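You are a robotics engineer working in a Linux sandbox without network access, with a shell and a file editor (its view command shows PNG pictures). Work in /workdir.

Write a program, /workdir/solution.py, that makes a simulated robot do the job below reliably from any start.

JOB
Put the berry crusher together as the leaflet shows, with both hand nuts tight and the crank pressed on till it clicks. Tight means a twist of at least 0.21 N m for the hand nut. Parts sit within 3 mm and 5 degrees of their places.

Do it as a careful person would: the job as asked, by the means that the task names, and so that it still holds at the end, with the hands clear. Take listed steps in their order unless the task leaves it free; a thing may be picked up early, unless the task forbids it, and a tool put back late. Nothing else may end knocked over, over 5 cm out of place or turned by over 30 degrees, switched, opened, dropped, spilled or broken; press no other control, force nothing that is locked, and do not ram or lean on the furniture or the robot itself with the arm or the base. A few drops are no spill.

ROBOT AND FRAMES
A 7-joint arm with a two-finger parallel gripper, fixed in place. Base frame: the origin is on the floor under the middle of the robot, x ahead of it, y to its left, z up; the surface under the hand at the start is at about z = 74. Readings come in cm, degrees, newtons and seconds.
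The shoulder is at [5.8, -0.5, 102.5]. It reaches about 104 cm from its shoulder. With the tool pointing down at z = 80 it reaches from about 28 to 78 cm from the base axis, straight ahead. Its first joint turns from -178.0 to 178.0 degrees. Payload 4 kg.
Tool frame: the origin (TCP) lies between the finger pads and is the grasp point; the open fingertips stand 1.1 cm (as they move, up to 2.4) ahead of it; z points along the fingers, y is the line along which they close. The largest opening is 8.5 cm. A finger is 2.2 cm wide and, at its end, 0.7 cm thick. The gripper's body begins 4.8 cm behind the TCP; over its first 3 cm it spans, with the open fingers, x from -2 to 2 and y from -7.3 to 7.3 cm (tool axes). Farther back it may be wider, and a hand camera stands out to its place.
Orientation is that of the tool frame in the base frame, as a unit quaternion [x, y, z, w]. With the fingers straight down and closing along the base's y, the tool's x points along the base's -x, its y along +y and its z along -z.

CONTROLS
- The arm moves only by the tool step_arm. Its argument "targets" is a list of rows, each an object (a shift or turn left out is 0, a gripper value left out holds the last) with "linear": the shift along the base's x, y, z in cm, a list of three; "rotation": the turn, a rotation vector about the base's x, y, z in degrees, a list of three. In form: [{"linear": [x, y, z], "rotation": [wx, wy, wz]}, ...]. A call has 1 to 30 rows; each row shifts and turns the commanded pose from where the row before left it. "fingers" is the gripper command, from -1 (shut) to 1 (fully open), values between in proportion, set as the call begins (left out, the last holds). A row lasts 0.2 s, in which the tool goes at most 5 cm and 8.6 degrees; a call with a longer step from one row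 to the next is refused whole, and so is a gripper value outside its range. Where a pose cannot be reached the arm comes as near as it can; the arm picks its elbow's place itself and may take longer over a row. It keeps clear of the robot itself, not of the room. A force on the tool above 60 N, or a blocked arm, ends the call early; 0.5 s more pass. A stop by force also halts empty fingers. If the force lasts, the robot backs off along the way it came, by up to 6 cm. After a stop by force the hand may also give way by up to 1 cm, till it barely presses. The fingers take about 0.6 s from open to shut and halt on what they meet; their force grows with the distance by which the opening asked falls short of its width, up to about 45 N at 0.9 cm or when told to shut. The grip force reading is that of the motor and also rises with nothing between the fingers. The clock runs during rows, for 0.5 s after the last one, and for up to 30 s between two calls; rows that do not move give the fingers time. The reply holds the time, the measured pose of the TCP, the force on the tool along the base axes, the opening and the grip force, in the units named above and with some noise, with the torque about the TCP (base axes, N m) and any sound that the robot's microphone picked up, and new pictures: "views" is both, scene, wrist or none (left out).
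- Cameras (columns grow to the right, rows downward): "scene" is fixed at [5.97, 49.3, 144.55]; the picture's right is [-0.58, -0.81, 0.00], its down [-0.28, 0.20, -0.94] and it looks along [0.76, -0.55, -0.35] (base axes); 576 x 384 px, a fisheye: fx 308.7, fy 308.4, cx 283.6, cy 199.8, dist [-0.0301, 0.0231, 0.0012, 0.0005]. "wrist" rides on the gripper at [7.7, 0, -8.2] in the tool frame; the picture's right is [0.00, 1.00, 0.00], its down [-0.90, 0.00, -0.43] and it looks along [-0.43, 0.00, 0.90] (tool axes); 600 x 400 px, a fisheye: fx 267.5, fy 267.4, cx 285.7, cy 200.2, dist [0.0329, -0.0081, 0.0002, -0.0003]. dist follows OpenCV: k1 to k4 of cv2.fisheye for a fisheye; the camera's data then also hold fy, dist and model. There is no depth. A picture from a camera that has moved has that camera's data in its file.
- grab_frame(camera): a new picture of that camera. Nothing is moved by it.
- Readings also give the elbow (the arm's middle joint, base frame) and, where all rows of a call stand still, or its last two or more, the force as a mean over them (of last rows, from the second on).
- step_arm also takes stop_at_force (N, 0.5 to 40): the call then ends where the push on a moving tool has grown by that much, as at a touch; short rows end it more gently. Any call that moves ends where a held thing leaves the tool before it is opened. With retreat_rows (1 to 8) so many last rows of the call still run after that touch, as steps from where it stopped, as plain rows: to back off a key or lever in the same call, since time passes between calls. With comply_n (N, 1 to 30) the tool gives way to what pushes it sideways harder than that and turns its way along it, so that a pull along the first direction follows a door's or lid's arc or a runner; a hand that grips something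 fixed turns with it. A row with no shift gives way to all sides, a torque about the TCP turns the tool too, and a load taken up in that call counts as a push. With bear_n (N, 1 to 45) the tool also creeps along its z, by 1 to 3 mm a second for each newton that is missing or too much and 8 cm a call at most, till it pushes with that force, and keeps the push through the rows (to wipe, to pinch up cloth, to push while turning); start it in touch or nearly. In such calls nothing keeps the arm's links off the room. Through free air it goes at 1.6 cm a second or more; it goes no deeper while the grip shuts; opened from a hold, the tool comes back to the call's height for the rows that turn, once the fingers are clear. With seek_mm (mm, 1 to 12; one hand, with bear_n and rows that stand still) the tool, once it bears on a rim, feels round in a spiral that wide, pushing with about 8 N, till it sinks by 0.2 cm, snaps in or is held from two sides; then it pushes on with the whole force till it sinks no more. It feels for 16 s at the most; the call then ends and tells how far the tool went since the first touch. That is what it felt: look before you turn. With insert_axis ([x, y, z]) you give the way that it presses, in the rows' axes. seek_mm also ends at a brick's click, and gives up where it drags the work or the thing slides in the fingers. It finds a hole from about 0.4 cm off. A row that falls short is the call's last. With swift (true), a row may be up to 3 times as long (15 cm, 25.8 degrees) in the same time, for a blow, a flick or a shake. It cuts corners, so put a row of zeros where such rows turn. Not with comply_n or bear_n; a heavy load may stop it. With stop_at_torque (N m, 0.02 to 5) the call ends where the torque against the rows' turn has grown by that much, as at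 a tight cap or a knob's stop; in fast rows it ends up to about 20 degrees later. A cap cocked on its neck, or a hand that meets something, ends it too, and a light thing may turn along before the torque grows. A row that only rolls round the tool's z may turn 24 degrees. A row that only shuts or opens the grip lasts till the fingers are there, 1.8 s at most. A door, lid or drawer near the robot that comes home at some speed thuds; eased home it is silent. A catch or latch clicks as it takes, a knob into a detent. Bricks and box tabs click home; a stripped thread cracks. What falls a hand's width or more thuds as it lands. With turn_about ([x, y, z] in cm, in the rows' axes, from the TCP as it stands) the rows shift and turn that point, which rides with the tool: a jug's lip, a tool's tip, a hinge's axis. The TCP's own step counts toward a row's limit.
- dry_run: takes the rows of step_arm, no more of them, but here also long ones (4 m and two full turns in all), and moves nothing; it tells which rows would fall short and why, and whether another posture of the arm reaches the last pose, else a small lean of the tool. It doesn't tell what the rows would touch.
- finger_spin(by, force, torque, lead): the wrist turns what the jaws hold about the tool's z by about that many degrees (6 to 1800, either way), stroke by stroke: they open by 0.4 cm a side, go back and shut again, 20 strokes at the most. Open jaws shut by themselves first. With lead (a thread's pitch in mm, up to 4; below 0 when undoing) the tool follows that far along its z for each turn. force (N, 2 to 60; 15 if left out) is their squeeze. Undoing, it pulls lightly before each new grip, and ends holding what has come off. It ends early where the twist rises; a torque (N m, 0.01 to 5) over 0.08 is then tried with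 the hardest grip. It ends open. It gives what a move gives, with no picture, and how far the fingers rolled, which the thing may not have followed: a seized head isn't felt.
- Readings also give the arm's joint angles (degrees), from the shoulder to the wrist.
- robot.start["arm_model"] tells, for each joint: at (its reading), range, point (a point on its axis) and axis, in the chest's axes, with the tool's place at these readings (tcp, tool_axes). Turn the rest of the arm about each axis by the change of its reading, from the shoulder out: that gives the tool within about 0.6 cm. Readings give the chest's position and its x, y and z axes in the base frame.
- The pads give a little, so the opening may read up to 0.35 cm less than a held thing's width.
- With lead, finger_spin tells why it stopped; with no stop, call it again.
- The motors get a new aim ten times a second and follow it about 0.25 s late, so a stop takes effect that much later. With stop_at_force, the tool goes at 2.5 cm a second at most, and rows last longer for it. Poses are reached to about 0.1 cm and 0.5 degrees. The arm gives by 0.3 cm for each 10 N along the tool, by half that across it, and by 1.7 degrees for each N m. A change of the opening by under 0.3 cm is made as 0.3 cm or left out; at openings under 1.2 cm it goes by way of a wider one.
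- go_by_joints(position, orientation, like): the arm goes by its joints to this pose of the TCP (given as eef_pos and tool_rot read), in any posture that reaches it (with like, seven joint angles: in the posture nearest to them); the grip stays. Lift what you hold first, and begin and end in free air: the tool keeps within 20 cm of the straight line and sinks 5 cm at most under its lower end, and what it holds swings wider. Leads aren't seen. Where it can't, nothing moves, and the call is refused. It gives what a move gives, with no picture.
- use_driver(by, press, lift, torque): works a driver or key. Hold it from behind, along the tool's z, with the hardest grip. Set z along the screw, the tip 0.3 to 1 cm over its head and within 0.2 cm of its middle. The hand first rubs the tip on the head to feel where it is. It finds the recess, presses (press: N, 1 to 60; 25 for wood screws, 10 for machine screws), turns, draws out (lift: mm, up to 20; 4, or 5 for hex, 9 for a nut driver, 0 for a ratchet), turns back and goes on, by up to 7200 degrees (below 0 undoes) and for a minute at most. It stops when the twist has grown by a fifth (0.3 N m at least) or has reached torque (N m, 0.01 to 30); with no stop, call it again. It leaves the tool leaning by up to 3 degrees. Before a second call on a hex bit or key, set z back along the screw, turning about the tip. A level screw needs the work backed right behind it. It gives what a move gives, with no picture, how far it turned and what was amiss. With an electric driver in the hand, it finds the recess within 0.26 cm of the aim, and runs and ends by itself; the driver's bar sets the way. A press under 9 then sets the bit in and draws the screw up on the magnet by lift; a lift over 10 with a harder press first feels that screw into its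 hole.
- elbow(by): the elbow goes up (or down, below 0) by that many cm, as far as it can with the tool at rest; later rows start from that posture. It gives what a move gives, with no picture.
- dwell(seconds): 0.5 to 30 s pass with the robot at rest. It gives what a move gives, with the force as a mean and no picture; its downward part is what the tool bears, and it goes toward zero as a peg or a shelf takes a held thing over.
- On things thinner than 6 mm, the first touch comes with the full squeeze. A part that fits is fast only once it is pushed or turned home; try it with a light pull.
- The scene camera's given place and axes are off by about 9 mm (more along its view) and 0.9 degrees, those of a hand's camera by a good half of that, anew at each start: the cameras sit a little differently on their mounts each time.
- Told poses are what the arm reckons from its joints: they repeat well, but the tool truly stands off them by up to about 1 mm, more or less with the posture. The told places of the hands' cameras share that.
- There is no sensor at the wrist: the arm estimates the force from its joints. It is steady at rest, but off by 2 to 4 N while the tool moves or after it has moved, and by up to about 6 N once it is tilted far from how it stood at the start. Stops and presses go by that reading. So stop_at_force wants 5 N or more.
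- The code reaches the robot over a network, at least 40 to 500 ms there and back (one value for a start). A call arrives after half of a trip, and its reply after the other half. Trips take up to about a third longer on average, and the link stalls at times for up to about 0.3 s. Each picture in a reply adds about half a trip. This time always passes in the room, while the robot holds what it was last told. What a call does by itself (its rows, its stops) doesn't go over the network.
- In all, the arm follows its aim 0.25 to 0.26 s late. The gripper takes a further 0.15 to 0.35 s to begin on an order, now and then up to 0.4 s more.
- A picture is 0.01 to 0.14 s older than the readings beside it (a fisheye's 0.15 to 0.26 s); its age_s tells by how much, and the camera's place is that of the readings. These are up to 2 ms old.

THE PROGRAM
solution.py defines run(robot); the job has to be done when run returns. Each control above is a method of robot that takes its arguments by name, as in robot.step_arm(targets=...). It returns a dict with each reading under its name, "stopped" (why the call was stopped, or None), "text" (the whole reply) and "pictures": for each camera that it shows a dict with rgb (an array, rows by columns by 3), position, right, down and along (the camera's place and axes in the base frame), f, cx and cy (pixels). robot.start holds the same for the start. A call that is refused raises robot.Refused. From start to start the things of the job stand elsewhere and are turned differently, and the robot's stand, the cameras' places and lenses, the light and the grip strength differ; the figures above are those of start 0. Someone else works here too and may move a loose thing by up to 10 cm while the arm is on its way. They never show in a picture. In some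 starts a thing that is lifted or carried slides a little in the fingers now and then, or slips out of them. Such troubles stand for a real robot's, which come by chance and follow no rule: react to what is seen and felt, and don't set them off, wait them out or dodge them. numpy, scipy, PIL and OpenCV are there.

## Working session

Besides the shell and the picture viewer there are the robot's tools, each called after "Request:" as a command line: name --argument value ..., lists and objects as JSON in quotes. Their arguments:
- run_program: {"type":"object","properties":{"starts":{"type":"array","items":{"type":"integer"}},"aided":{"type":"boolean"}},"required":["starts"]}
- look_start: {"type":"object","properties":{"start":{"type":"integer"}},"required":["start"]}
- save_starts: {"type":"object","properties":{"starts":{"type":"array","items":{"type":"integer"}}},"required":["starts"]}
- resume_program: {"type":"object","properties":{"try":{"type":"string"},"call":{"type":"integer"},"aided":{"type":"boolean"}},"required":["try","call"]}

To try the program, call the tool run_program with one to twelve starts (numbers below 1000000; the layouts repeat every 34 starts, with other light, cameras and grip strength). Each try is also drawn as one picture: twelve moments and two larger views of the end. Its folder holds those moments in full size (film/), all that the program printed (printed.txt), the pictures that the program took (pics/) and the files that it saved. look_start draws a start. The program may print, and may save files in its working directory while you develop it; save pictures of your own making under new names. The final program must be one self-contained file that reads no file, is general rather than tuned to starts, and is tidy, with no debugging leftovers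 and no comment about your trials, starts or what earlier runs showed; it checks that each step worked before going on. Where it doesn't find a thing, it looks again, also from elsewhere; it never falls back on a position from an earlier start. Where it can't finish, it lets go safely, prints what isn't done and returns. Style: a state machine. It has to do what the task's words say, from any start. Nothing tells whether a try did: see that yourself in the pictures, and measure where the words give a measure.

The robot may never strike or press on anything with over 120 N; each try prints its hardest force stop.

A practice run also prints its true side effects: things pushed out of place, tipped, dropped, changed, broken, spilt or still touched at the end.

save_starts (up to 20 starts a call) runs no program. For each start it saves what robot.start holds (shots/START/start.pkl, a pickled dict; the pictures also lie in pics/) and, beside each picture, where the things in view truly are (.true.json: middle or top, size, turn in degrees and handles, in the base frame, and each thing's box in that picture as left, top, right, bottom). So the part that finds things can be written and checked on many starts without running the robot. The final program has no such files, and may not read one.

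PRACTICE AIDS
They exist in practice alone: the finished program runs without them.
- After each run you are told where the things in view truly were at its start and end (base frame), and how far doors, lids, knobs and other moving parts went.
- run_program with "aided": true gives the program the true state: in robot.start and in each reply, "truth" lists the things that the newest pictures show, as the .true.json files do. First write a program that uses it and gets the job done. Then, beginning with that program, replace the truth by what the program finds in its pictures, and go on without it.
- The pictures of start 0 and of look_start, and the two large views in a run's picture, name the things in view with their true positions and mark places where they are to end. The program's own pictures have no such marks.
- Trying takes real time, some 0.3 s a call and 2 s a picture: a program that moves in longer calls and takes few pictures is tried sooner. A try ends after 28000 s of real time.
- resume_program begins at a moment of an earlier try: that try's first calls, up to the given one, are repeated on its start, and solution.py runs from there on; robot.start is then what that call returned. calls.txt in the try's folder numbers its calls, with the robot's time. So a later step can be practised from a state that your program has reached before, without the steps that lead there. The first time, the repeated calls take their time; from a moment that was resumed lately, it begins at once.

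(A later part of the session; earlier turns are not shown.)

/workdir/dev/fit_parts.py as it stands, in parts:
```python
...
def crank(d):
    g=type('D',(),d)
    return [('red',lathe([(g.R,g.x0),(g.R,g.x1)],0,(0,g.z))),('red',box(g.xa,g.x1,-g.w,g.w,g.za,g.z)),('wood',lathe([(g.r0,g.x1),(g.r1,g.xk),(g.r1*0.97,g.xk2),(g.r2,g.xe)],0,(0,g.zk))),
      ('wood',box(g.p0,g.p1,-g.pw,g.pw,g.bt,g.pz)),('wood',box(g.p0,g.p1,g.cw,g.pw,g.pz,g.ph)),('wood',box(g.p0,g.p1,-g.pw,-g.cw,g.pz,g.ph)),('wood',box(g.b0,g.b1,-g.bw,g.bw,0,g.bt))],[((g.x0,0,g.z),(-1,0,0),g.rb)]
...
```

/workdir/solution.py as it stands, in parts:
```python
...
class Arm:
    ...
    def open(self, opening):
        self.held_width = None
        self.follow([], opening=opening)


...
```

```bash
cd /workdir && cat src/e_scene.py
```

```text
# ------------------------------------------------------- things on the table

FAINT_FIT, FAIR_FIT, GOOD_FIT = 0.33, 0.5, 0.72

# The directions of a part that can point up when it rests on the table, each with the number of regrasps
# that it takes to get it upright from there.
SIDES = {'bearing': ((Z, 0), (X, 1), (Y, 1), (-Z, 2)), 'keeper': ((Z, 0), (Y, 1), (X, 2), (-Z, 2)),
         'nut': ((Z, 0), ((0.97, 0, 0.24), 1), (-Z, 2)), 'board': ((Z, 0), (Y, 1), (X, 2)),
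         'crank': (((1, 0, 0.055), 0), ((-1, 0, 0.055), 0), ((0, -0.93, 0.367), 1))}

# The axis about which a part looks the same after each turn of so many degrees, apart from the upright one.
SYMMETRIES = {'board': (X, 180), 'idle roller': (Y, 3), 'drive roller': (Y, 3)}

Stance = collections.namedtuple('Stance', 'pose turns')
Body = collections.namedtuple('Body', 'model pose')


def lying(model, up):
    """The pose of a model that lies on the table with that direction of its own pointing up."""
    R = Rotation.align_vectors([Z], [up])[0].as_matrix()
    return pose(-R @ model.centre * [1, 1, 0] - Z * (model.vertices @ R[2]).min(), R)


class Thing:
    """A part or holder: its model, the colour and height that give it away, and its pose once found."""

    def __init__(self, name, model, colour, height, period=360):
        self.name, self.model, self.colour, self.height, self.period = name, model, colour, height, period
        self.pose, self.last_seen, self.false_trails, self.fitted = None, None, [], False
        self.holder, self.home, self.in_holder = None, None, None
        self.sides = [Stance(lying(model, up), turns) for up, turns in SIDES.get(name, [(Z, 0)])]
        self.stances = [Stance(side.pose @ pose(turn=spin), side.turns) for side in self.sides
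                        for spin in range(0, 360, period if abs(side.pose[2, 2]) < 0.9 else 360)]

    def held_by(self, holder, T):
        self.holder, self.home, self.in_holder = holder, holder, T
        return self

    @property
    def middle(self):
        return apply(self.pose, self.model.centre)

    @property
    def turns(self):
        """How many regrasps it takes to get it upright."""
        return max(self.stances, key=lambda s: s.pose[2, :3] @ self.pose[2, :3]).turns if self.stances else 0

    def doubt_at(self, spot):
        """Grows with each time that a closer look there has shown nothing."""
        return 0.15 * sum(np.linalg.norm(spot - trail) < self.model.radius + 2 for trail in self.false_trails)

    def levelled(self, T, table_z):
        """The most upright of the poses that look like this one, set square on the table if it is nearly so."""
        centre, (axis, step) = self.model.centre, SYMMETRIES.get(self.name, (Z, 360))
        T = max((turned_about(T, rot(T[:3, :3] @ axis * angle), centre) for angle in range(0, 360, step)),
                key=lambda twin: twin[2, 2])
        for stance in self.stances:
            up, rise = T[:3, :3] @ stance.pose[2, :3], apply(T, centre)[2] - table_z - apply(stance.pose, centre)[2]
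            if up[2] > math.cos(math.radians(5)) and rise < 0.3:
                return backed(turned_about(T, Rotation.align_vectors([Z], [up])[0].as_matrix(), centre), Z, rise)
        return T


class Scene:
    """Everything that stands on the table, and the search for it in the pictures."""
    CELL, REACH = 0.5, 90.0

    def __init__(self, shoulder):
        self.shoulder = shoulder
        self.frame = Thing('frame', frame_model(), 'green', 6)
        self.leaflet = Thing('leaflet', leaflet_model(), 'white', 0)
        self.cradle = cradle = Thing('cradle', cradle_model(), 'wood', 1.5)
        rest = Thing('crank rest', rest_model(), 'wood', 2.5)
        stand = Thing('board stand', stand_model(), 'wood', 2.4, 180)
        bearing, board, keeper, nut = bearing_model(), board_model(), keeper_model(), nut_model()
        self.things = [
            self.frame, self.leaflet, Thing('hopper', hopper_model(), 'red', 3.6, 180), cradle, rest, stand,
            Thing('idle roller', roller_model('black', 8.15), 'black', 3, 180).held_by(cradle, pose((-3.8, 0, 3.2))),
            Thing('drive roller', roller_model('steel', 10.15), 'steel', 3).held_by(cradle, pose((3.8, 0, 3.2))),
            Thing('crank', crank_model(), 'red', 1.3).held_by(rest, pose((0, 0, 8.3))),
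            *(Thing('board', board, 'white', 0.4, 180).held_by(stand, pose((s * 2.21, 0, 0.8))) for s in SIGNS),
            *(Thing('bearing', bearing, 'brass', 1.8, 180) for _ in range(4)),
            *(Thing('nut', nut, 'black', 2.4, 72) for _ in range(2)),
            *(Thing('keeper', keeper, 'steel', 1.6, 180) for _ in range(2))]
        self.parts = [t for t in self.things if t not in (self.frame, self.leaflet, cradle, rest, stand)]
        self.cells = self.bare = self.top = self.explained = None
        self.sights = weakref.WeakKeyDictionary()

    def named(self, name):
        return [t for t in self.things if t.name == name]

    def members(self, holder):
        return [t for t in self.things if t.holder is holder]

    def missing(self):
        return [t for t in self.things[2:] if t.pose is None and t.holder is None]

    def loose(self):
        """What stands on the table by itself, and could be moved by someone."""
        return [t for t in self.things[2:] if t.pose is not None and t.holder is None and not t.fitted]

    def others(self, *but, near=None, within=30.0):
        """(model, pose) of all that is found, but for the things named."""
        return [Body(t.model, t.pose) for t in self.things if t.pose is not None and t not in but
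                and (near is None or np.linalg.norm(t.middle - near) < within + t.model.radius)]

    def put(self, thing, T):
        thing.pose = T
        for member in self.members(thing):
            member.pose = None if T is None else T @ member.in_holder

    def whole_model(self, thing):
        """The thing with all that it holds."""
        members = [(m.model, m.in_holder) for m in self.members(thing)]
        return group_model((thing.model, np.eye(4)), *members) if members else thing.model

    def open_cells(self, view, others):
        """The cells of the table's grid that a view shows."""
        points = self.cells.reshape(-1, 3) + Z
        known = self.sights.setdefault(view, {})
        if not known:
            index = np.flatnonzero(np.linalg.norm(points - view.camera[:3, 3], axis=1) < 60)
            known['all'] = index[view.shows(points[index])]
        index, hidden = known['all'], np.zeros(len(known['all']), bool)
        for model, T in others:
            if T.tobytes() not in known:
                known[T.tobytes()] = model.hides(apply(inv(T), points[index]), apply(inv(T), view.camera[:3, 3]), 0.3)
            hidden |= known[T.tobytes()]
        return index[~hidden]

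    def heat(self, views, colour, height, others):
        """A map of the table: how much each spot, at that height, shows the colour in all views of it."""
        points = self.cells.reshape(-1, 3) + height * Z
        total, weight = np.zeros(len(points)), np.full(len(points), 0.05)
        for view in views:
            index = self.open_cells(view, others)
            if len(index):
                nearness = (30 / np.linalg.norm(points[index] - view.camera[:3, 3], axis=1)) ** 3
                total[index] += nearness * sample(view.colours[colour], view.project(points[index])) / 100
                weight[index] += nearness
        return (total / weight).reshape(self.cells.shape[:2]).astype(np.float32)

    def map_table(self, views):
        """Lay a grid round the frame, and mark where it shows bare table."""
        ticks = [np.arange(-half, half, self.CELL) for half in (45, 70)]
        local = np.stack([*np.meshgrid(*ticks, indexing='ij'), np.zeros((len(ticks[0]), len(ticks[1])))], axis=-1)
        self.cells = apply(self.frame.pose, local)
        self.bare = self.heat(views, 'table', 0, [(self.frame.model, self.frame.pose)])
        clear = cv2.morphologyEx((self.bare > 0.6).astype(np.uint8), cv2.MORPH_OPEN, np.ones((5, 5)))
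        _, labels, stats, _ = cv2.connectedComponentsWithStats(clear)
        rows, columns = np.nonzero(labels == 1 + stats[1:, cv2.CC_STAT_AREA].argmax())
        self.top = np.zeros(self.bare.shape, bool)
        self.top[rows.min() + 3:rows.max() - 2, columns.min() + 6:columns.max() - 3] = True
        self.top &= np.linalg.norm((self.cells - self.shoulder)[..., :2], axis=2) < self.REACH

    def on_map(self, image, points):
        local = apply(inv(self.frame.pose), points)[..., :2] - apply(inv(self.frame.pose), self.cells[0, 0])[:2]
        cell = np.clip(np.rint(local / self.CELL).astype(int), 0, np.array(image.shape) - 1)
        return image[cell[..., 0], cell[..., 1]]

    def is_between_ends(self, point):
        """Whether a point lies between the table's ends; past them a wall may stand."""
        return self.on_map(self.top.any(axis=0, keepdims=True), point)

    def covered(self, things, margin=0.0):
        """A map of the table: where these things stand."""
        mask, origin = np.zeros(self.bare.shape, np.uint8), apply(inv(self.frame.pose), self.cells[0, 0])
        for thing in things:
            if thing.pose is not None:
                corners = (apply(inv(self.frame.pose) @ thing.pose, thing.model.vertices) - origin) / self.CELL
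                cv2.fillConvexPoly(mask, cv2.convexHull(np.rint(corners[:, 1::-1]).astype(np.int32)), 1)
        return cv2.distanceTransform(1 - mask, cv2.DIST_L2, 5) * self.CELL <= margin

    def room(self, but, clear_of=None):
        """A map of the table: how far each spot is from anything else, known or unknown."""
        free = self.explained & ~self.covered(t for t in self.things if t is not but)
        if clear_of:
            free &= ~self.covered([clear_of], 3)
        return cv2.distanceTransform(free.astype(np.uint8), cv2.DIST_L2, 5) * self.CELL

    def take_stock(self, views):
        """Find what is still missing, and mark where the table holds nothing else."""
        self.map_table(views)
        self.find_leaflet(views)
        for thing in self.missing():
            self.find(views, thing)
        self.explained = self.top & ((self.bare > 0.4) | self.covered(self.things, 4))

    def find_leaflet(self, views):
        """Its foot is the one long straight edge with bare table in front and at both ends."""
        along = np.linspace(-19.5, 19.5, 27)
        front = [(x, y, 0) for x in (-0.5, -2) for y in along]
        ends = [(x, s * y, 0) for x in (0.5, 1.5) for y in (22, 23.5) for s in SIGNS]
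        sheet = [(x, y, 0) for x in (0.5, 2) for y in along]
        shifts = (level_grid(16, 0.5) + 22 * X) @ self.frame.pose[:3, :3].T
        best = (-np.inf, None)
        for yaw in range(-40, 41, 2):
            T = self.frame.pose @ pose(turn=yaw)
            score = sum(w * self.on_map(self.bare, apply(T, p) + shifts[:, None]).mean(axis=1)
                        for w, p in ((1, front), (0.5, ends), (-1.5, sheet)))
            best = best_of([best, (score.max(), nudged(T, np.r_[shifts[score.argmax()], 0, 0, 0]))])
        if best[0] > 0.5:
            self.leaflet.pose = refine(views, self.leaflet.model, best[1], ON_TABLE, self.others(self.leaflet))
            local = apply(inv(self.leaflet.pose), self.cells)
            self.top &= (local[..., 0] < -1.5) | (np.abs(local[..., 1]) > 23)

    def spots(self, views, thing, model, others, near=None):
        """The likeliest places of a thing, going by its colour."""
        size = max(3, round(0.9 * min(np.ptp(model.vertices[:, :2], axis=0)) / self.CELL) | 1)
        heat = self.heat(views, thing.colour, thing.height, others) * self.top
        if near is not None:
            heat *= np.linalg.norm((self.cells - near)[..., :2], axis=2) < 25
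        heat, found = smeared(heat, size) - smeared(heat, 3 * size), []
        while len(found) < 8 and heat.max() > max(0.03, 0.15 * found[0][1] if found else 0):
            found.append((self.cells[np.unravel_index(heat.argmax(), heat.shape)], heat.max()))
            heat[np.linalg.norm(self.cells - found[-1][0], axis=2) < max(2.5, 0.8 * model.radius)] = 0
        return [spot for spot, _ in found]

    def spot_in_space(self, views, part, colour, near):
        """Where, at any height round a point, the views agree on a colour that nothing known accounts for; or None."""
        others, ticks = self.others(part, near=near, within=25), np.arange(-14, 14.1, 0.5)
        grid = np.stack(np.meshgrid(near[0] + ticks, near[1] + ticks, self.frame.pose[2, 3] + 14.5 + ticks[:29]), -1)
        alike = [apply(T, v) for model, T in others for c, v in model.solids
                 if c == colour or model is self.leaflet.model]
        likeness = np.array([sample(view.colour_beside(colour, alike), view.project(grid)) for view in views])
        index = (np.sort(likeness, axis=0)[-2] > 30) & self.on_map(self.top, grid)
        shown = np.array([view.shows(grid[index], others) for view in views])
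        heat = np.zeros(index.shape)
        heat[index] = np.where(shown, likeness[:, index], 100).min(axis=0) * (shown.sum(axis=0) > 1)
        heat = gaussian_filter(heat, 2, mode='constant')
        return grid[np.unravel_index(heat.argmax(), heat.shape)] if heat.max() > 4 else None

    def guesses_at(self, views, part, spot, mark):
        """Rough fits of a part in any attitude, with that point of its own near a spot."""
        model, others = part.model, self.others(part, near=spot, within=15)
        view = self.best_views(views, spot + model.probe - model.centre, others)[0]
        starts = [pose(spot - R @ mark, R) for R in Rotation.random(700, 0).as_matrix()]
        return [T for _, T in search([view], model, starts, level_grid(0.8 + 0.2 * model.radius, 0.2), others)[:30]]

    def leads(self, views, part, near):
        """Sets of rough fits of a fallen part: where one of its colours shows, and on top of the frame."""
        for colour in np.unique(part.model.face_colours):
            spot = self.spot_in_space(views, part, colour, near)
            if spot is not None:
                yield self.guesses_at(views, part, spot, part.model.mark(colour))
        if np.linalg.norm((near - self.frame.middle)[:2]) < 14:
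            starts = [self.frame.pose @ pose(WALL_TOP * Z, yaw) @ side.pose
                      for side in part.sides for yaw in range(0, 360, 10)]
            yield [T for view in views for _, T in search([view], part.model, starts, level_grid(7, 0.2))[:15]]

    @staticmethod
    def best_views(views, probe, others):
        """The three views that show these points best."""
        merit = [v.shows(probe, others).mean() ** 2 / np.linalg.norm(v.camera[:3, 3] - probe[0]) for v in views]
        return [views[k] for k in np.argsort(merit)[::-1][:3]]

    @staticmethod
    def overlap(model, T, others):
        """The greatest share of a model that lies inside one of the others."""
        inner = apply(T, model.face_points - 0.12 * model.face_normals)
        return max([other.contains(apply(inv(at), inner)).mean() for other, at in others], default=0.0)

    def match(self, views, thing, model, side, spot, most_overlap=0.1):
        """The best fit of a thing's model that rests on one of its sides near a spot: (quality from 0 to 1, pose)."""
        others = self.others(thing, *self.members(thing), near=spot, within=15)
        views = self.best_views(views, spot + apply(side.pose, model.probe), others)
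        fine = min(1.0, np.linalg.norm(views[0].camera[:3, 3] - spot) / 30)
        span = np.linalg.norm(np.ptp(apply(side.pose, model.vertices)[:, :2], axis=0)) / 2
        circle = thing.period if abs(side.pose[2, 2]) > 0.9 else 360
        starts = [pose(spot, yaw) @ side.pose for yaw in np.arange(0, circle, fine * min(15, math.degrees(0.7 / span)))]
        rough = search(views[:1], model, starts, level_grid(0.8 + 0.3 * span, fine * (0.25 + 0.02 * span)), others)
        best = (0.0, None)
        for _, T in search(views, model, [T for _, T in rough[:8]], level_grid(0.6, fine * 0.2), others)[:3]:
            T = refine(views, model, T, ON_TABLE, others)
            if self.overlap(model, T, others) < most_overlap:
                best = best_of([best, (quality(views, model, T, others) - 0.02 * side.turns, T)])
        return best

    def match_freely(self, views, part, fits):
        """The best that comes of rough fits of a part, which may lie on or against something: (quality, pose)."""
        model, spot = part.model, apply(fits[0], part.model.centre)
        others = self.others(part, near=spot, within=15)
        views = self.best_views(views, spot + model.probe - model.centre, others)
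        sight = unit(views[0].camera[:3, 3] - spot)
        for angle, depth, keep in ((12, 2.0, 12), (8, 0.8, 6), (4, 0.4, 4)):
            shifts = np.vstack([level_grid(angle / 30, angle / 60) + sight * d for d in np.linspace(-depth, depth, 13)])
            turns = [rot(axis * angle) for axis in (0 * X, X, Y, Z, -X, -Y, -Z)]
            tried = [search(views, model, [turned_about(T, R, model.centre) for R in turns], shifts, others)[0]
                     for T in fits]
            fits = [T for _, T in sorted(tried, key=lambda fit: -fit[0])[:keep]]
        fits = [refine(views, model, T, FREE, others, reaches=(6, 5, 4, 3, 2, 2)) for T in fits]
        return best_of([(0.0, None)] + [(quality(views, model, T, others) - self.doubt_of(model, T, others), T)
                                        for T in fits])

    def doubt_of(self, model, T, others):
        """A part can't float or lie inside anything, and seldom lies wholly on another thing."""
        points = apply(T, model.points)
        height = points[:, 2].min() - self.frame.pose[2, 3]
        gap = min([height] + [other.depth(apply(inv(at), points)).min() for other, at in others])
        sunk = soft(self.overlap(model, T, others), 0.05, 0.25)
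        return 1.0 if height < -0.3 or gap > 1.2 else 0.1 * (height > 2) + sunk ** 2

    def find(self, views, thing, near=None, fallen=False):
        """Search the views for one thing; a part that has fallen may lie on any side, and on or against another."""
        model, best = self.whole_model(thing), (FAINT_FIT if fallen else FAIR_FIT, None)
        for spot in self.spots(views, thing, model, self.others(thing, *self.members(thing)), near):
            for side in thing.sides if fallen else thing.sides[:1]:
                fit, T = self.match(views, thing, model, side, spot, 0.35 if fallen else 0.1)
                best = best_of([best, (fit - thing.doubt_at(spot), T)])
            if best[0] > GOOD_FIT:
                break
        for guesses in self.leads(views, thing, near) if fallen and near is not None and best[0] < GOOD_FIT else ():
            fit, T = self.match_freely(views, thing, guesses)
            if T is not None:
                best = best_of([best, (fit - 0.1 - thing.doubt_at(apply(T, model.centre)), T)])
        self.put(thing, best[1])
        return best[1] is not None

    def settle(self, views, part):
        """Tell from close views how a part lies. Gives False if nothing fits."""
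        spot = np.r_[part.middle[:2], self.frame.pose[2, 3]]
        level = [self.match(views, part, part.model, side, spot) for side in part.sides]
        mark = part.model.mark(part.colour)
        guesses = [part.pose, *self.guesses_at(views, part, apply(part.pose, mark), mark)]
        fit, T = best_of([*level, self.match_freely(views, part, guesses + [T for fit, T in level if fit > 0])])
        if fit < FAIR_FIT:
            part.false_trails.append(part.middle)
        part.pose = None if fit < FAIR_FIT else part.levelled(T, spot[2])
        return part.pose is not None

    def confirm(self, views, thing, enough, just_seen=False):
        """Fit a thing anew at or near its known pose. Gives False if the views don't show it there well enough."""
        others = self.others(thing, near=thing.middle, within=10)
        spread = np.minimum(ON_TABLE, np.repeat([0.1, 2.0], 3)) if just_seen else ON_TABLE
        T = refine(views, thing.model, thing.pose, spread, others, reaches=(3, 2, 2))
        options = [(quality(views, thing.model, T, others, enough_seen=0.3), T)]
        doubt = 0.3 if just_seen else max(0.15, 0.6 * (1 - options[0][0])) if options[0][0] > enough else 0.07
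        starts = [turned_about(thing.pose, rot(Z * yaw), thing.model.centre) for yaw in range(-9, 10, 3)]
        for _, T in search(views, thing.model, starts, level_grid(2, 0.1), others)[:3]:
            T = refine(views, thing.model, T, ON_TABLE, others)
            options.append((quality(views, thing.model, T, others) - doubt, T))
        fit, T = best_of(options)
        if fit > enough:
            thing.pose = T
        return fit > enough

    def in_sight(self, eye, thing):
        """The share of a thing that nothing else on the table hides from there."""
        points = apply(thing.pose, thing.model.probe)
        hidden = [model.hides(apply(inv(T), points), apply(inv(T), eye))
                  for model, T in self.others(thing, near=thing.middle, within=15)]
        return 1 - np.any(hidden, axis=0).mean()

    def seems_gone(self, view, thing):
        """Whether a view shows a thing's place well, and the thing isn't there."""
        others = self.others(thing, near=thing.middle, within=10)
        edges, colour, share = agreement([view], thing.model, thing.pose, others)
        return share > 0.8 and edges < 0.3 and colour < 0.3

    def find_again(self, views, thing, near=None):
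        """Follow a thing to where it has been moved, if the views show that."""
        known = thing.pose
        if not self.find(views, thing, near):
            self.put(thing, known)

    def find_at_home(self, views, part, near):
        """Search for a part in its holder, which may have been moved with it, or pushed as the part fell."""
        home, known, part.holder = part.home, part.home.pose, part.home
        self.find_again(views, home, near)
        if part.pose is None or not self.confirm(views, part, (FAIR_FIT + GOOD_FIT) / 2):
            part.holder = part.pose = None
            self.put(home, known)
            if known is not None and not self.confirm(views, home, GOOD_FIT):
                self.find_again(views, home, known[:3, 3])
        return part.pose is not None

    def forget(self, thing):
        if thing.pose is not None:
            thing.last_seen = thing.middle
        self.put(thing, None)
```

```bash
cd /workdir && python3 - <<'P'
p='src/a_geometry.py'
s=open(p).read()
doc='''"""Puts the berry crusher together: bearings, boards, rollers, keepers, hand nuts, hopper and crank.

Things are found by fitting solid models of them to the hand camera's pictures. The job itself is the state machine
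Assembly, at the end of this file: each part is looked at, grasped, measured in the hand, fitted and checked.
"""
'''
if not s.startswith('"""'):
    open(p,'w').write(doc+s)
P
./build.sh && head -8 solution.py && awk 'length>120' solution.py | wc -l && cat src/c_vision.py
```

```text
"""Puts the berry crusher together: bearings, boards, rollers, keepers, hand nuts, hopper and crank.

Things are found by fitting solid models of them to the hand camera's pictures. The job itself is the state machine
Assembly, at the end of this file: each part is looked at, grasped, measured in the hand, fitted and checked.
"""
import collections
import contextlib
import functools
0


# -------------------------------------------------------------------- vision

def soft(value, low, high):
    """0 at low, 1 at high, linear in between."""
    return np.clip((value - low) / (high - low), 0, 1)


def percent(share):
    return np.rint(100 * share).astype(np.uint8)


def smeared(image, size):
    return cv2.blur(cv2.blur(image, (size, size)), (size, size))


def sample(image, uv):
    count = uv[..., 0].size
    flat = np.resize(uv.astype(np.float32), (count // 1000 + 1, min(count, 1000), 2))
    got = cv2.remap(image, flat, None, cv2.INTER_LINEAR, borderMode=cv2.BORDER_REPLICATE)
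    return got.reshape(-1, *image.shape[2:])[:count].reshape(uv.shape[:-1] + image.shape[2:])


def told_camera(picture):
    axes = np.array([picture['right'], picture['down'], picture['along']], float).T
    return pose(picture['position'], Rotation.from_matrix(axes).as_matrix())


class Rig:
    """What is known of the hand's camera and of the table under it."""

    def __init__(self, picture, tool):
        self.told = inv(tool) @ told_camera(picture)
        self.camera = self.told.copy()
        self.table_z = 74.0
        self.table_colour = None


class View:
    """One picture of the hand's camera."""
    BINS = 8

    def __init__(self, rig, picture, width):
        self.rig, self.width = rig, round(min(max(width, 0.0), FULL_OPENING), 1)
        self.tool = told_camera(picture) @ inv(rig.told)
        self.focal = np.array([picture['f'], picture.get('fy', picture['f'])])
        self.middle = np.array([picture['cx'], picture['cy']])
        self.distortion = [float(k) for k in picture.get('dist', np.zeros(4))]
        self.rgb = np.asarray(picture['rgb'])
        self.size = np.array(self.rgb.shape[1::-1])

    @property
    def camera(self):
        return self.tool @ self.rig.camera

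    def _stretch(self, angle):
        k, a2 = self.distortion, angle * angle
        return 1 + a2 * (k[0] + a2 * (k[1] + a2 * (k[2] + a2 * k[3])))

    def pixels(self, x, y, z):
        """Column and row of points given in the camera's axes."""
        radius = np.sqrt(x * x + y * y) + 1e-9
        angle = np.minimum(np.arctan2(radius, z), 1.7)
        scale = angle * self._stretch(angle) / radius
        return [c + f * w * scale for c, f, w in zip(self.middle.tolist(), self.focal.tolist(), (x, y))]

    def project(self, points):
        return np.stack(self.pixels(*np.moveaxis(apply(inv(self.camera), points), -1, 0)), axis=-1)

    def on_level(self, uv, z):
        """Where the rays through these pixels meet a level plane."""
        p = (np.asarray(uv, float) - self.middle) / self.focal
        bent = np.linalg.norm(p, axis=-1, keepdims=True) + 1e-9
        angle = bent
        for _ in range(5):
            angle = bent / self._stretch(angle)
        ray = np.concatenate([p * np.sin(angle) / bent, np.cos(angle)], axis=-1) @ self.camera[:3, :3].T
        eye = self.camera[:3, 3]
        return eye + ray * (z - eye[2]) / np.minimum(ray[..., 2:], -1e-3)

    def shows(self, points, others=(), hand_margin=0.06):
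        """Which points are in the picture and hidden neither by the hand nor by the other things."""
        uv = self.project(points)
        seen = ((uv > 5) & (uv < self.size - 6)).all(axis=1)
        seen &= np.linalg.norm((uv - self.middle) / self.focal, axis=1) < 1.07
        blockers = [(model, T, -0.03) for model, T in others]
        if hand_margin is not None:
            blockers += [(pads_model(self.width), self.tool, hand_margin),
                         (linkage_model(self.width), self.tool, hand_margin + 0.1)]
        for model, T, grow in blockers:
            if seen.any():
                back = inv(T)
                seen[seen] = ~model.hides(apply(back, points[seen]), apply(back, self.camera[:3, 3]), grow)
        return seen

    def table(self):
        """The colour of the bare table in this picture."""
        pixels = self.rgb[:self.size[1] * 2 // 3:4, ::4].reshape(-1, 3).astype(np.float32) + 1
        tint = np.log(pixels[:, [0, 2]] / pixels[:, 1:2])
        bright = pixels[:, 1] > 0.6 * np.percentile(pixels[:, 1], 90)
        if self.rig.table_colour is None:
            like = bright & (tint[:, 0] - tint[:, 1] > 0.15) & (np.abs(tint[:, 0] - 0.08) < 0.2)
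        else:
            known = np.log(self.rig.table_colour[[0, 2]] / self.rig.table_colour[1])
            like = bright & (np.linalg.norm(tint - known, axis=1) < 0.08)
        if like.sum() < 300:
            return np.median(pixels[bright], axis=0) if self.rig.table_colour is None else self.rig.table_colour
        return np.median(pixels[like], axis=0)

    def image(self):
        """Brightness and two stressed colour differences, on a scale where the table is 1."""
        rgb = cv2.GaussianBlur(self.rgb.astype(np.float32), (0, 0), 0.6) / self.table.astype(np.float32)
        mix = np.array([[0.3, 0.5, 0.2], [1.0, -1.0, 0.0], [0.6, 0.6, -1.2]], np.float32)
        return cv2.transform(rgb, mix)

    def colours(self):
        """For each colour of the kit, how much each pixel looks like it, in percent."""
        rgb = cv2.GaussianBlur(self.rgb.astype(np.float32), (0, 0), 0.9) / self.table.astype(np.float32) + 0.03
        red, blue = np.log(rgb[..., 0] / rgb[..., 1]), np.log(rgb[..., 2] / rgb[..., 1])
        light = rgb[..., 1]
        bare = ((np.abs(red) < 0.06) & (np.abs(blue + 0.03) < 0.07) & (light > 0.5)).astype(np.float32)
        red, blue = (tint - smeared(tint * bare, 61) / (smeared(bare, 61) + 0.05) for tint in (red, blue))
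        plain = soft(np.abs(red + 0.02), 0.2, 0.12)
        grey = soft(blue, 0.025, 0.075) * plain
        maps = {'green': soft(red, -0.13, -0.28),
                'red': soft(red, 0.25, 0.45) * soft(blue, -0.4, -0.25),
                'brass': soft(blue, -0.35, -0.6) * soft(red, 0.6, 0.45),
                'wood': soft(red - blue, 0.08, 0.2) * soft(blue, -0.6, -0.42) * soft(red, 0.4, 0.3),
                'black': plain * np.maximum(soft(light, 0.6, 0.42) * soft(blue, -0.08, 0.02),
                                            soft(light, 0.95, 0.65) * soft(blue, 0.05, 0.1)),
                'steel': grey * soft(light, 0.3, 0.5),
                'mirror': 0.5 + 0.5 * grey,
                'white': grey * soft(light, 0.45, 0.65),
                'table': soft(np.hypot(red, blue), 0.075, 0.035) * soft(light, 0.4, 0.55)}
        return {colour: percent(likeness) for colour, likeness in maps.items()}

    def colour_beside(self, colour, solids):
        """The map of a colour, with these convex solids painted out."""
        image = self.colours[colour].copy()
        for corners in solids:
            points = (corners[:, None] + corners).reshape(-1, 3) / 2
            outline = cv2.convexHull(np.rint(self.project(points)).astype(np.int32))
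            cv2.polylines(cv2.fillConvexPoly(image, outline, 0), [outline], True, 0, 5)
        return image

    def edge_maps(self):
        """For each direction, how clearly an edge with that normal runs near each pixel, in percent."""
        image = cv2.GaussianBlur(self.image, (0, 0), 0.7)
        gx, gy = cv2.Sobel(image, cv2.CV_32F, 1, 0) / 8, cv2.Sobel(image, cv2.CV_32F, 0, 1) / 8
        c, s = np.sum(gx * gx - gy * gy, axis=2), 2 * np.sum(gx * gy, axis=2)
        strength = np.sqrt(np.hypot(c, s))
        clear = soft(strength, 0.01, 0.045)
        maps = []
        for k in range(self.BINS):
            double = 2 * math.pi * k / self.BINS
            agree = (c * math.cos(double) + s * math.sin(double)) / (strength ** 2 + 1e-9)
            maps.append(percent(cv2.GaussianBlur(clear * soft(agree, 0.3, 0.85), (0, 0), 1.0)))
        return np.array(maps)


class Outline:
    """The edges and faces of a model that one view should show."""

    def __init__(self, view, model, T, others=(), hand_margin=0.06):
        self.view, self.model, self.T, self.context = view, model, T, (others, hand_margin)
        self.eye = apply(inv(T), view.camera[:3, 3])
        index, outer = model.edges_seen_from(self.eye)
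        seen = view.shows(apply(T, model.points[index]), others, hand_margin)
        self.share = seen.mean() if len(seen) else 0.0
        index, self.clear = index[seen], outer[seen] * 1.0
        self.local = model.points[index]
        if model.polished:
            one_lit = self._lit(self.local, model.n1[index]) != self._lit(self.local, model.n2[index])
            self.clear = np.where(one_lit, 1.0, 0.3 * self.clear)
        self.points = apply(T, self.local)
        self.uv = view.project(self.points)
        along = unit(view.project(apply(T, self.local + 0.01 * model.tangents[index])) - self.uv)
        self.normals = along[:, ::-1] * [1, -1]
        self.weights = np.maximum(self.clear, 0.3)

    def _lit(self, points, normals):
        """Which polished faces show their own colour; the others face away or mirror the table."""
        towards = unit(self.eye - points)
        facing = np.sum(towards * normals, axis=1, keepdims=True)
        return (facing[:, 0] > 0) & ((2 * facing * normals - towards) @ self.T[2, :3] > 0)

    def faces(self):
        model, index = self.model, self.model.faces_seen_from(self.eye)
        colours = model.face_colours[index]
        if model.polished:
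            lit = self._lit(model.face_points[index], model.face_normals[index])
            keep = lit | (np.arange(len(index)) % 8 == 0)
            index, colours = index[keep], np.where(lit, colours, 'mirror')[keep]
        some = slice(None, None, len(index) // 100 + 1)
        points, colours = model.face_points[index[some]], colours[some]
        seen = self.view.shows(apply(self.T, points), *self.context)
        return points[seen], colours[seen]

    def _pixels(self, local, shifts):
        back = inv(self.view.camera)
        points, shifts = apply(back @ self.T, local).astype(np.float32), (shifts @ back[:3, :3].T).astype(np.float32)
        u, v = self.view.pixels(*(points.T[:, None] + shifts.T[:, :, None]))
        return (np.clip(w + 0.5, 0, size - 1).astype(np.int32) for w, size in zip((u, v), self.view.size.tolist()))

    def edge_scores(self, shifts):
        """How well the edges match at each of these small shifts, from 0 to 1."""
        some = slice(None, None, len(self.local) // 160 + 1)
        u, v = self._pixels(self.local[some], shifts)
        direction = np.arctan2(self.normals[some, 1], self.normals[some, 0]) / math.pi
        found = self.view.edge_maps[np.rint(direction * View.BINS).astype(int) % View.BINS, v, u]
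        return found @ self.weights[some] / (100 * self.weights[some].sum())

    def colour_scores(self, shifts):
        local, colours = self.faces
        if not len(local):
            return np.zeros(len(shifts))
        u, v = self._pixels(local, shifts)
        return sum(self.view.colours[c][v[:, colours == c], u[:, colours == c]].sum(axis=1)
                   for c in set(colours)) / (100 * len(local))

    def offsets(self, reach):
        """Pixels from each sample to the nearest clear edge along its normal, and that edge's weight."""
        steps = np.arange(-reach - 1, reach + 1.01, 0.5)
        line = self.uv[:, None] + steps[:, None] * self.normals[:, None]
        side = self.normals[:, None, ::-1] * [1, -1]
        profile = sum(sample(self.view.image, line + k * side) for k in (-1, 0, 1)) / 3
        slope = np.linalg.norm(profile[:, 2:] - profile[:, :-2], axis=2)
        peaks = (slope[:, 1:-1] >= slope[:, :-2]) & (slope[:, 1:-1] > slope[:, 2:])
        appeal = peaks * np.sqrt(slope[:, 1:-1]) * np.exp(-(steps[2:-2] / reach) ** 2)
        row, best = np.arange(len(slope)), appeal.argmax(axis=1) + 1
        before, top, after = slope[row, best - 1], slope[row, best], slope[row, best + 1]
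        offset = steps[1:-1][best] + np.clip(0.25 * (before - after) / np.minimum(before - 2 * top + after, -1e-6),
                                             -0.25, 0.25)
        return offset, soft(top, 0.012, 0.05) * peaks.any(axis=1) * self.weights

    def slopes(self, origin, axes):
        """Pixels along the normals for each cm and degree that the thing moves about origin, in those axes."""
        push = np.stack([np.sum((self.view.project(self.points + 0.01 * a) - self.uv) * self.normals, axis=1)
                         for a in np.eye(3)], axis=1) / 0.01
        return np.hstack([push @ axes, np.radians(np.cross(self.points - origin, push)) @ axes])


def robust_step(slopes, offsets, weights, prior, drift, reach):
    """A least-squares step that discounts stray edges; prior holds each unknown's spread about -drift."""
    stiffness, step = 1 / np.square(prior), np.zeros(len(prior))
    for scale in np.geomspace(reach, max(0.45, reach / 4), 6):
        w = weights / (1 + ((offsets - slopes @ step) / scale) ** 2) ** 2
        step = np.linalg.solve(slopes.T @ (slopes * w[:, None]) + np.diag(stiffness),
                               slopes.T @ (w * offsets) - stiffness * drift)
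    return step


ON_TABLE, FREE = (1.0, 1.0, 0.001, 0.001, 0.001, 20.0), (1.0, 1.0, 1.0, 20.0, 20.0, 20.0)


def refine(views, model, T, spread, others=(), reaches=(4, 3, 2, 2), axes=np.eye(3), hand_margin=0.06):
    """Fit a model's pose to the edges in the views; spread is how far it may shift and turn in those axes."""
    drift = np.zeros(6)
    for reach in reaches:
        outlines = [o for o in (Outline(v, model, T, others, hand_margin) for v in views) if len(o.uv) > 5]
        if not outlines:
            break
        offsets, weights = np.concatenate([o.offsets(reach) for o in outlines], axis=1)
        slopes = np.vstack([o.slopes(T[:3, 3], axes) for o in outlines])
        step = robust_step(slopes, offsets, weights, np.array(spread, float), drift, reach)
        drift += step
        T = nudged(T, np.r_[axes @ step[:3], axes @ step[3:]])
    return T


def agreement(views, model, T, others=(), hand_margin=0.06):
    """The shares of a model's outline and of its colours that the views bear out, and how much of it they show."""
    outlines = [o for o in (Outline(v, model, T, others, hand_margin) for v in views) if o.clear.sum() > 8]
    if not outlines:
        return 0.0, 0.0, 0.0
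    hits, counts = 0.0, [o.clear.sum() for o in outlines]
    for o in outlines:
        offset, weight = o.offsets(2.5)
        hits += ((np.abs(offset) < 1.0) * np.minimum(1, 2 * weight / o.weights)) @ o.clear
    colour = np.average([o.colour_scores(np.zeros((1, 3)))[0] for o in outlines], weights=counts)
    return hits / sum(counts), colour, max(o.share for o in outlines)


def quality(views, model, T, others=(), enough_seen=0.6):
    """How well the views bear out a model at a pose, from 0 to 1."""
    edges, colour, share = agreement(views, model, T, others)
    return (0.65 * edges + 0.35 * colour) * min(1.0, share / enough_seen)


def search(views, model, starts, shifts, others=(), hand_margin=0.06):
    """Try each start pose at each shift. Gives (score, pose) for each start's best shift, the best first."""
    results = []
    for T in starts:
        total, weight = np.zeros(len(shifts)), 0.15
        for o in (Outline(v, model, T, others, hand_margin) for v in views):
            if len(o.uv) > 10:
                total += o.share * (o.edge_scores(shifts) + 0.7 * o.colour_scores(shifts))
                weight += o.share
        results.append((total.max() / weight, pose(T[:3, 3] + shifts[total.argmax()], T[:3, :3])))
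    return sorted(results, key=lambda r: -r[0])


def level_grid(reach, step):
    ticks = np.arange(-reach, reach + step / 2, step)
    return np.array([(x, y, 0) for x in ticks for y in ticks])


def find_pads(views):
    """Shift the camera on its mount until the finger pads are where the pictures show them."""
    rig, ticks = views[0].rig, np.arange(-2.1, 2.11, 0.15)
    shifts = np.array(list(itertools.product(ticks, repeat=3)))
    total = 0
    for view in views:
        o = Outline(view, pads_model(view.width), view.tool, [(linkage_model(view.width), view.tool)], None)
        turned = shifts @ view.tool[:3, :3].T
        total = total + o.edge_scores(turned) + 0.5 * o.colour_scores(turned)
    rig.camera[:3, 3] -= shifts[np.argmax(total)]


def calibrate(views, frame_model_, frame, reaches=(7, 5, 4, 3, 2, 2, 2)):
    """Fit the camera's mount and the frame's pose together, to the edges of the frame and the pads."""
    rig = views[0].rig
    prior = np.r_[np.full(3, 1.0), np.full(3, 2.0), 2, 2, 1, 0.02, 0.02, 10, np.full(3 * len(views), 0.012)]
    drift = np.zeros(len(prior))
    for reach in reaches:
        blocks, measured = [], []
        for i, view in enumerate(views):
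            tool = view.tool
            for o in (Outline(view, frame_model_, nudged(frame, np.r_[drift[12 + 3 * i:15 + 3 * i], 0, 0, 0])),
                      Outline(view, pads_model(view.width), tool, [(linkage_model(view.width), tool)], None)):
                if len(o.uv) < 10:
                    continue
                block = np.zeros((len(o.uv), len(prior)))
                block[:, :6] = -o.slopes(view.camera[:3, 3], tool[:3, :3])
                offsets, weights = o.offsets(reach)
                if o.model is frame_model_:
                    block[:, 6:12] = o.slopes(frame[:3, 3], np.eye(3))
                    block[:, 12 + 3 * i:15 + 3 * i] = block[:, 6:9]
                else:
                    weights = weights * o.clear
                blocks.append(block)
                measured.append((offsets, weights))
        step = robust_step(np.vstack(blocks), *np.concatenate(measured, axis=1), prior, drift, reach)
        drift += step
        rig.camera, frame = nudged(rig.camera, step[:6]), nudged(frame, step[6:12])
    return frame


def colour_patches(view, colour, z, least_area):
    """Patches of a colour, as seen on a level plane: (middle, area in cm2), the largest first."""
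    mask = (view.colours[colour] > 50).astype(np.uint8)
    count, labels, stats, middles = cv2.connectedComponentsWithStats(mask)
    found = []
    for k in np.flatnonzero(stats[1:, cv2.CC_STAT_AREA] >= 10) + 1:
        middle, right, below = view.on_level(middles[k] + [[0, 0], [1, 0], [0, 1]], z)
        area = stats[k, cv2.CC_STAT_AREA] * np.linalg.norm(np.cross(right - middle, below - middle))
        if area >= least_area and np.linalg.norm(middle - view.camera[:3, 3]) < 110:
            found.append((middle, area))
    return sorted(found, key=lambda f: -f[1])
```

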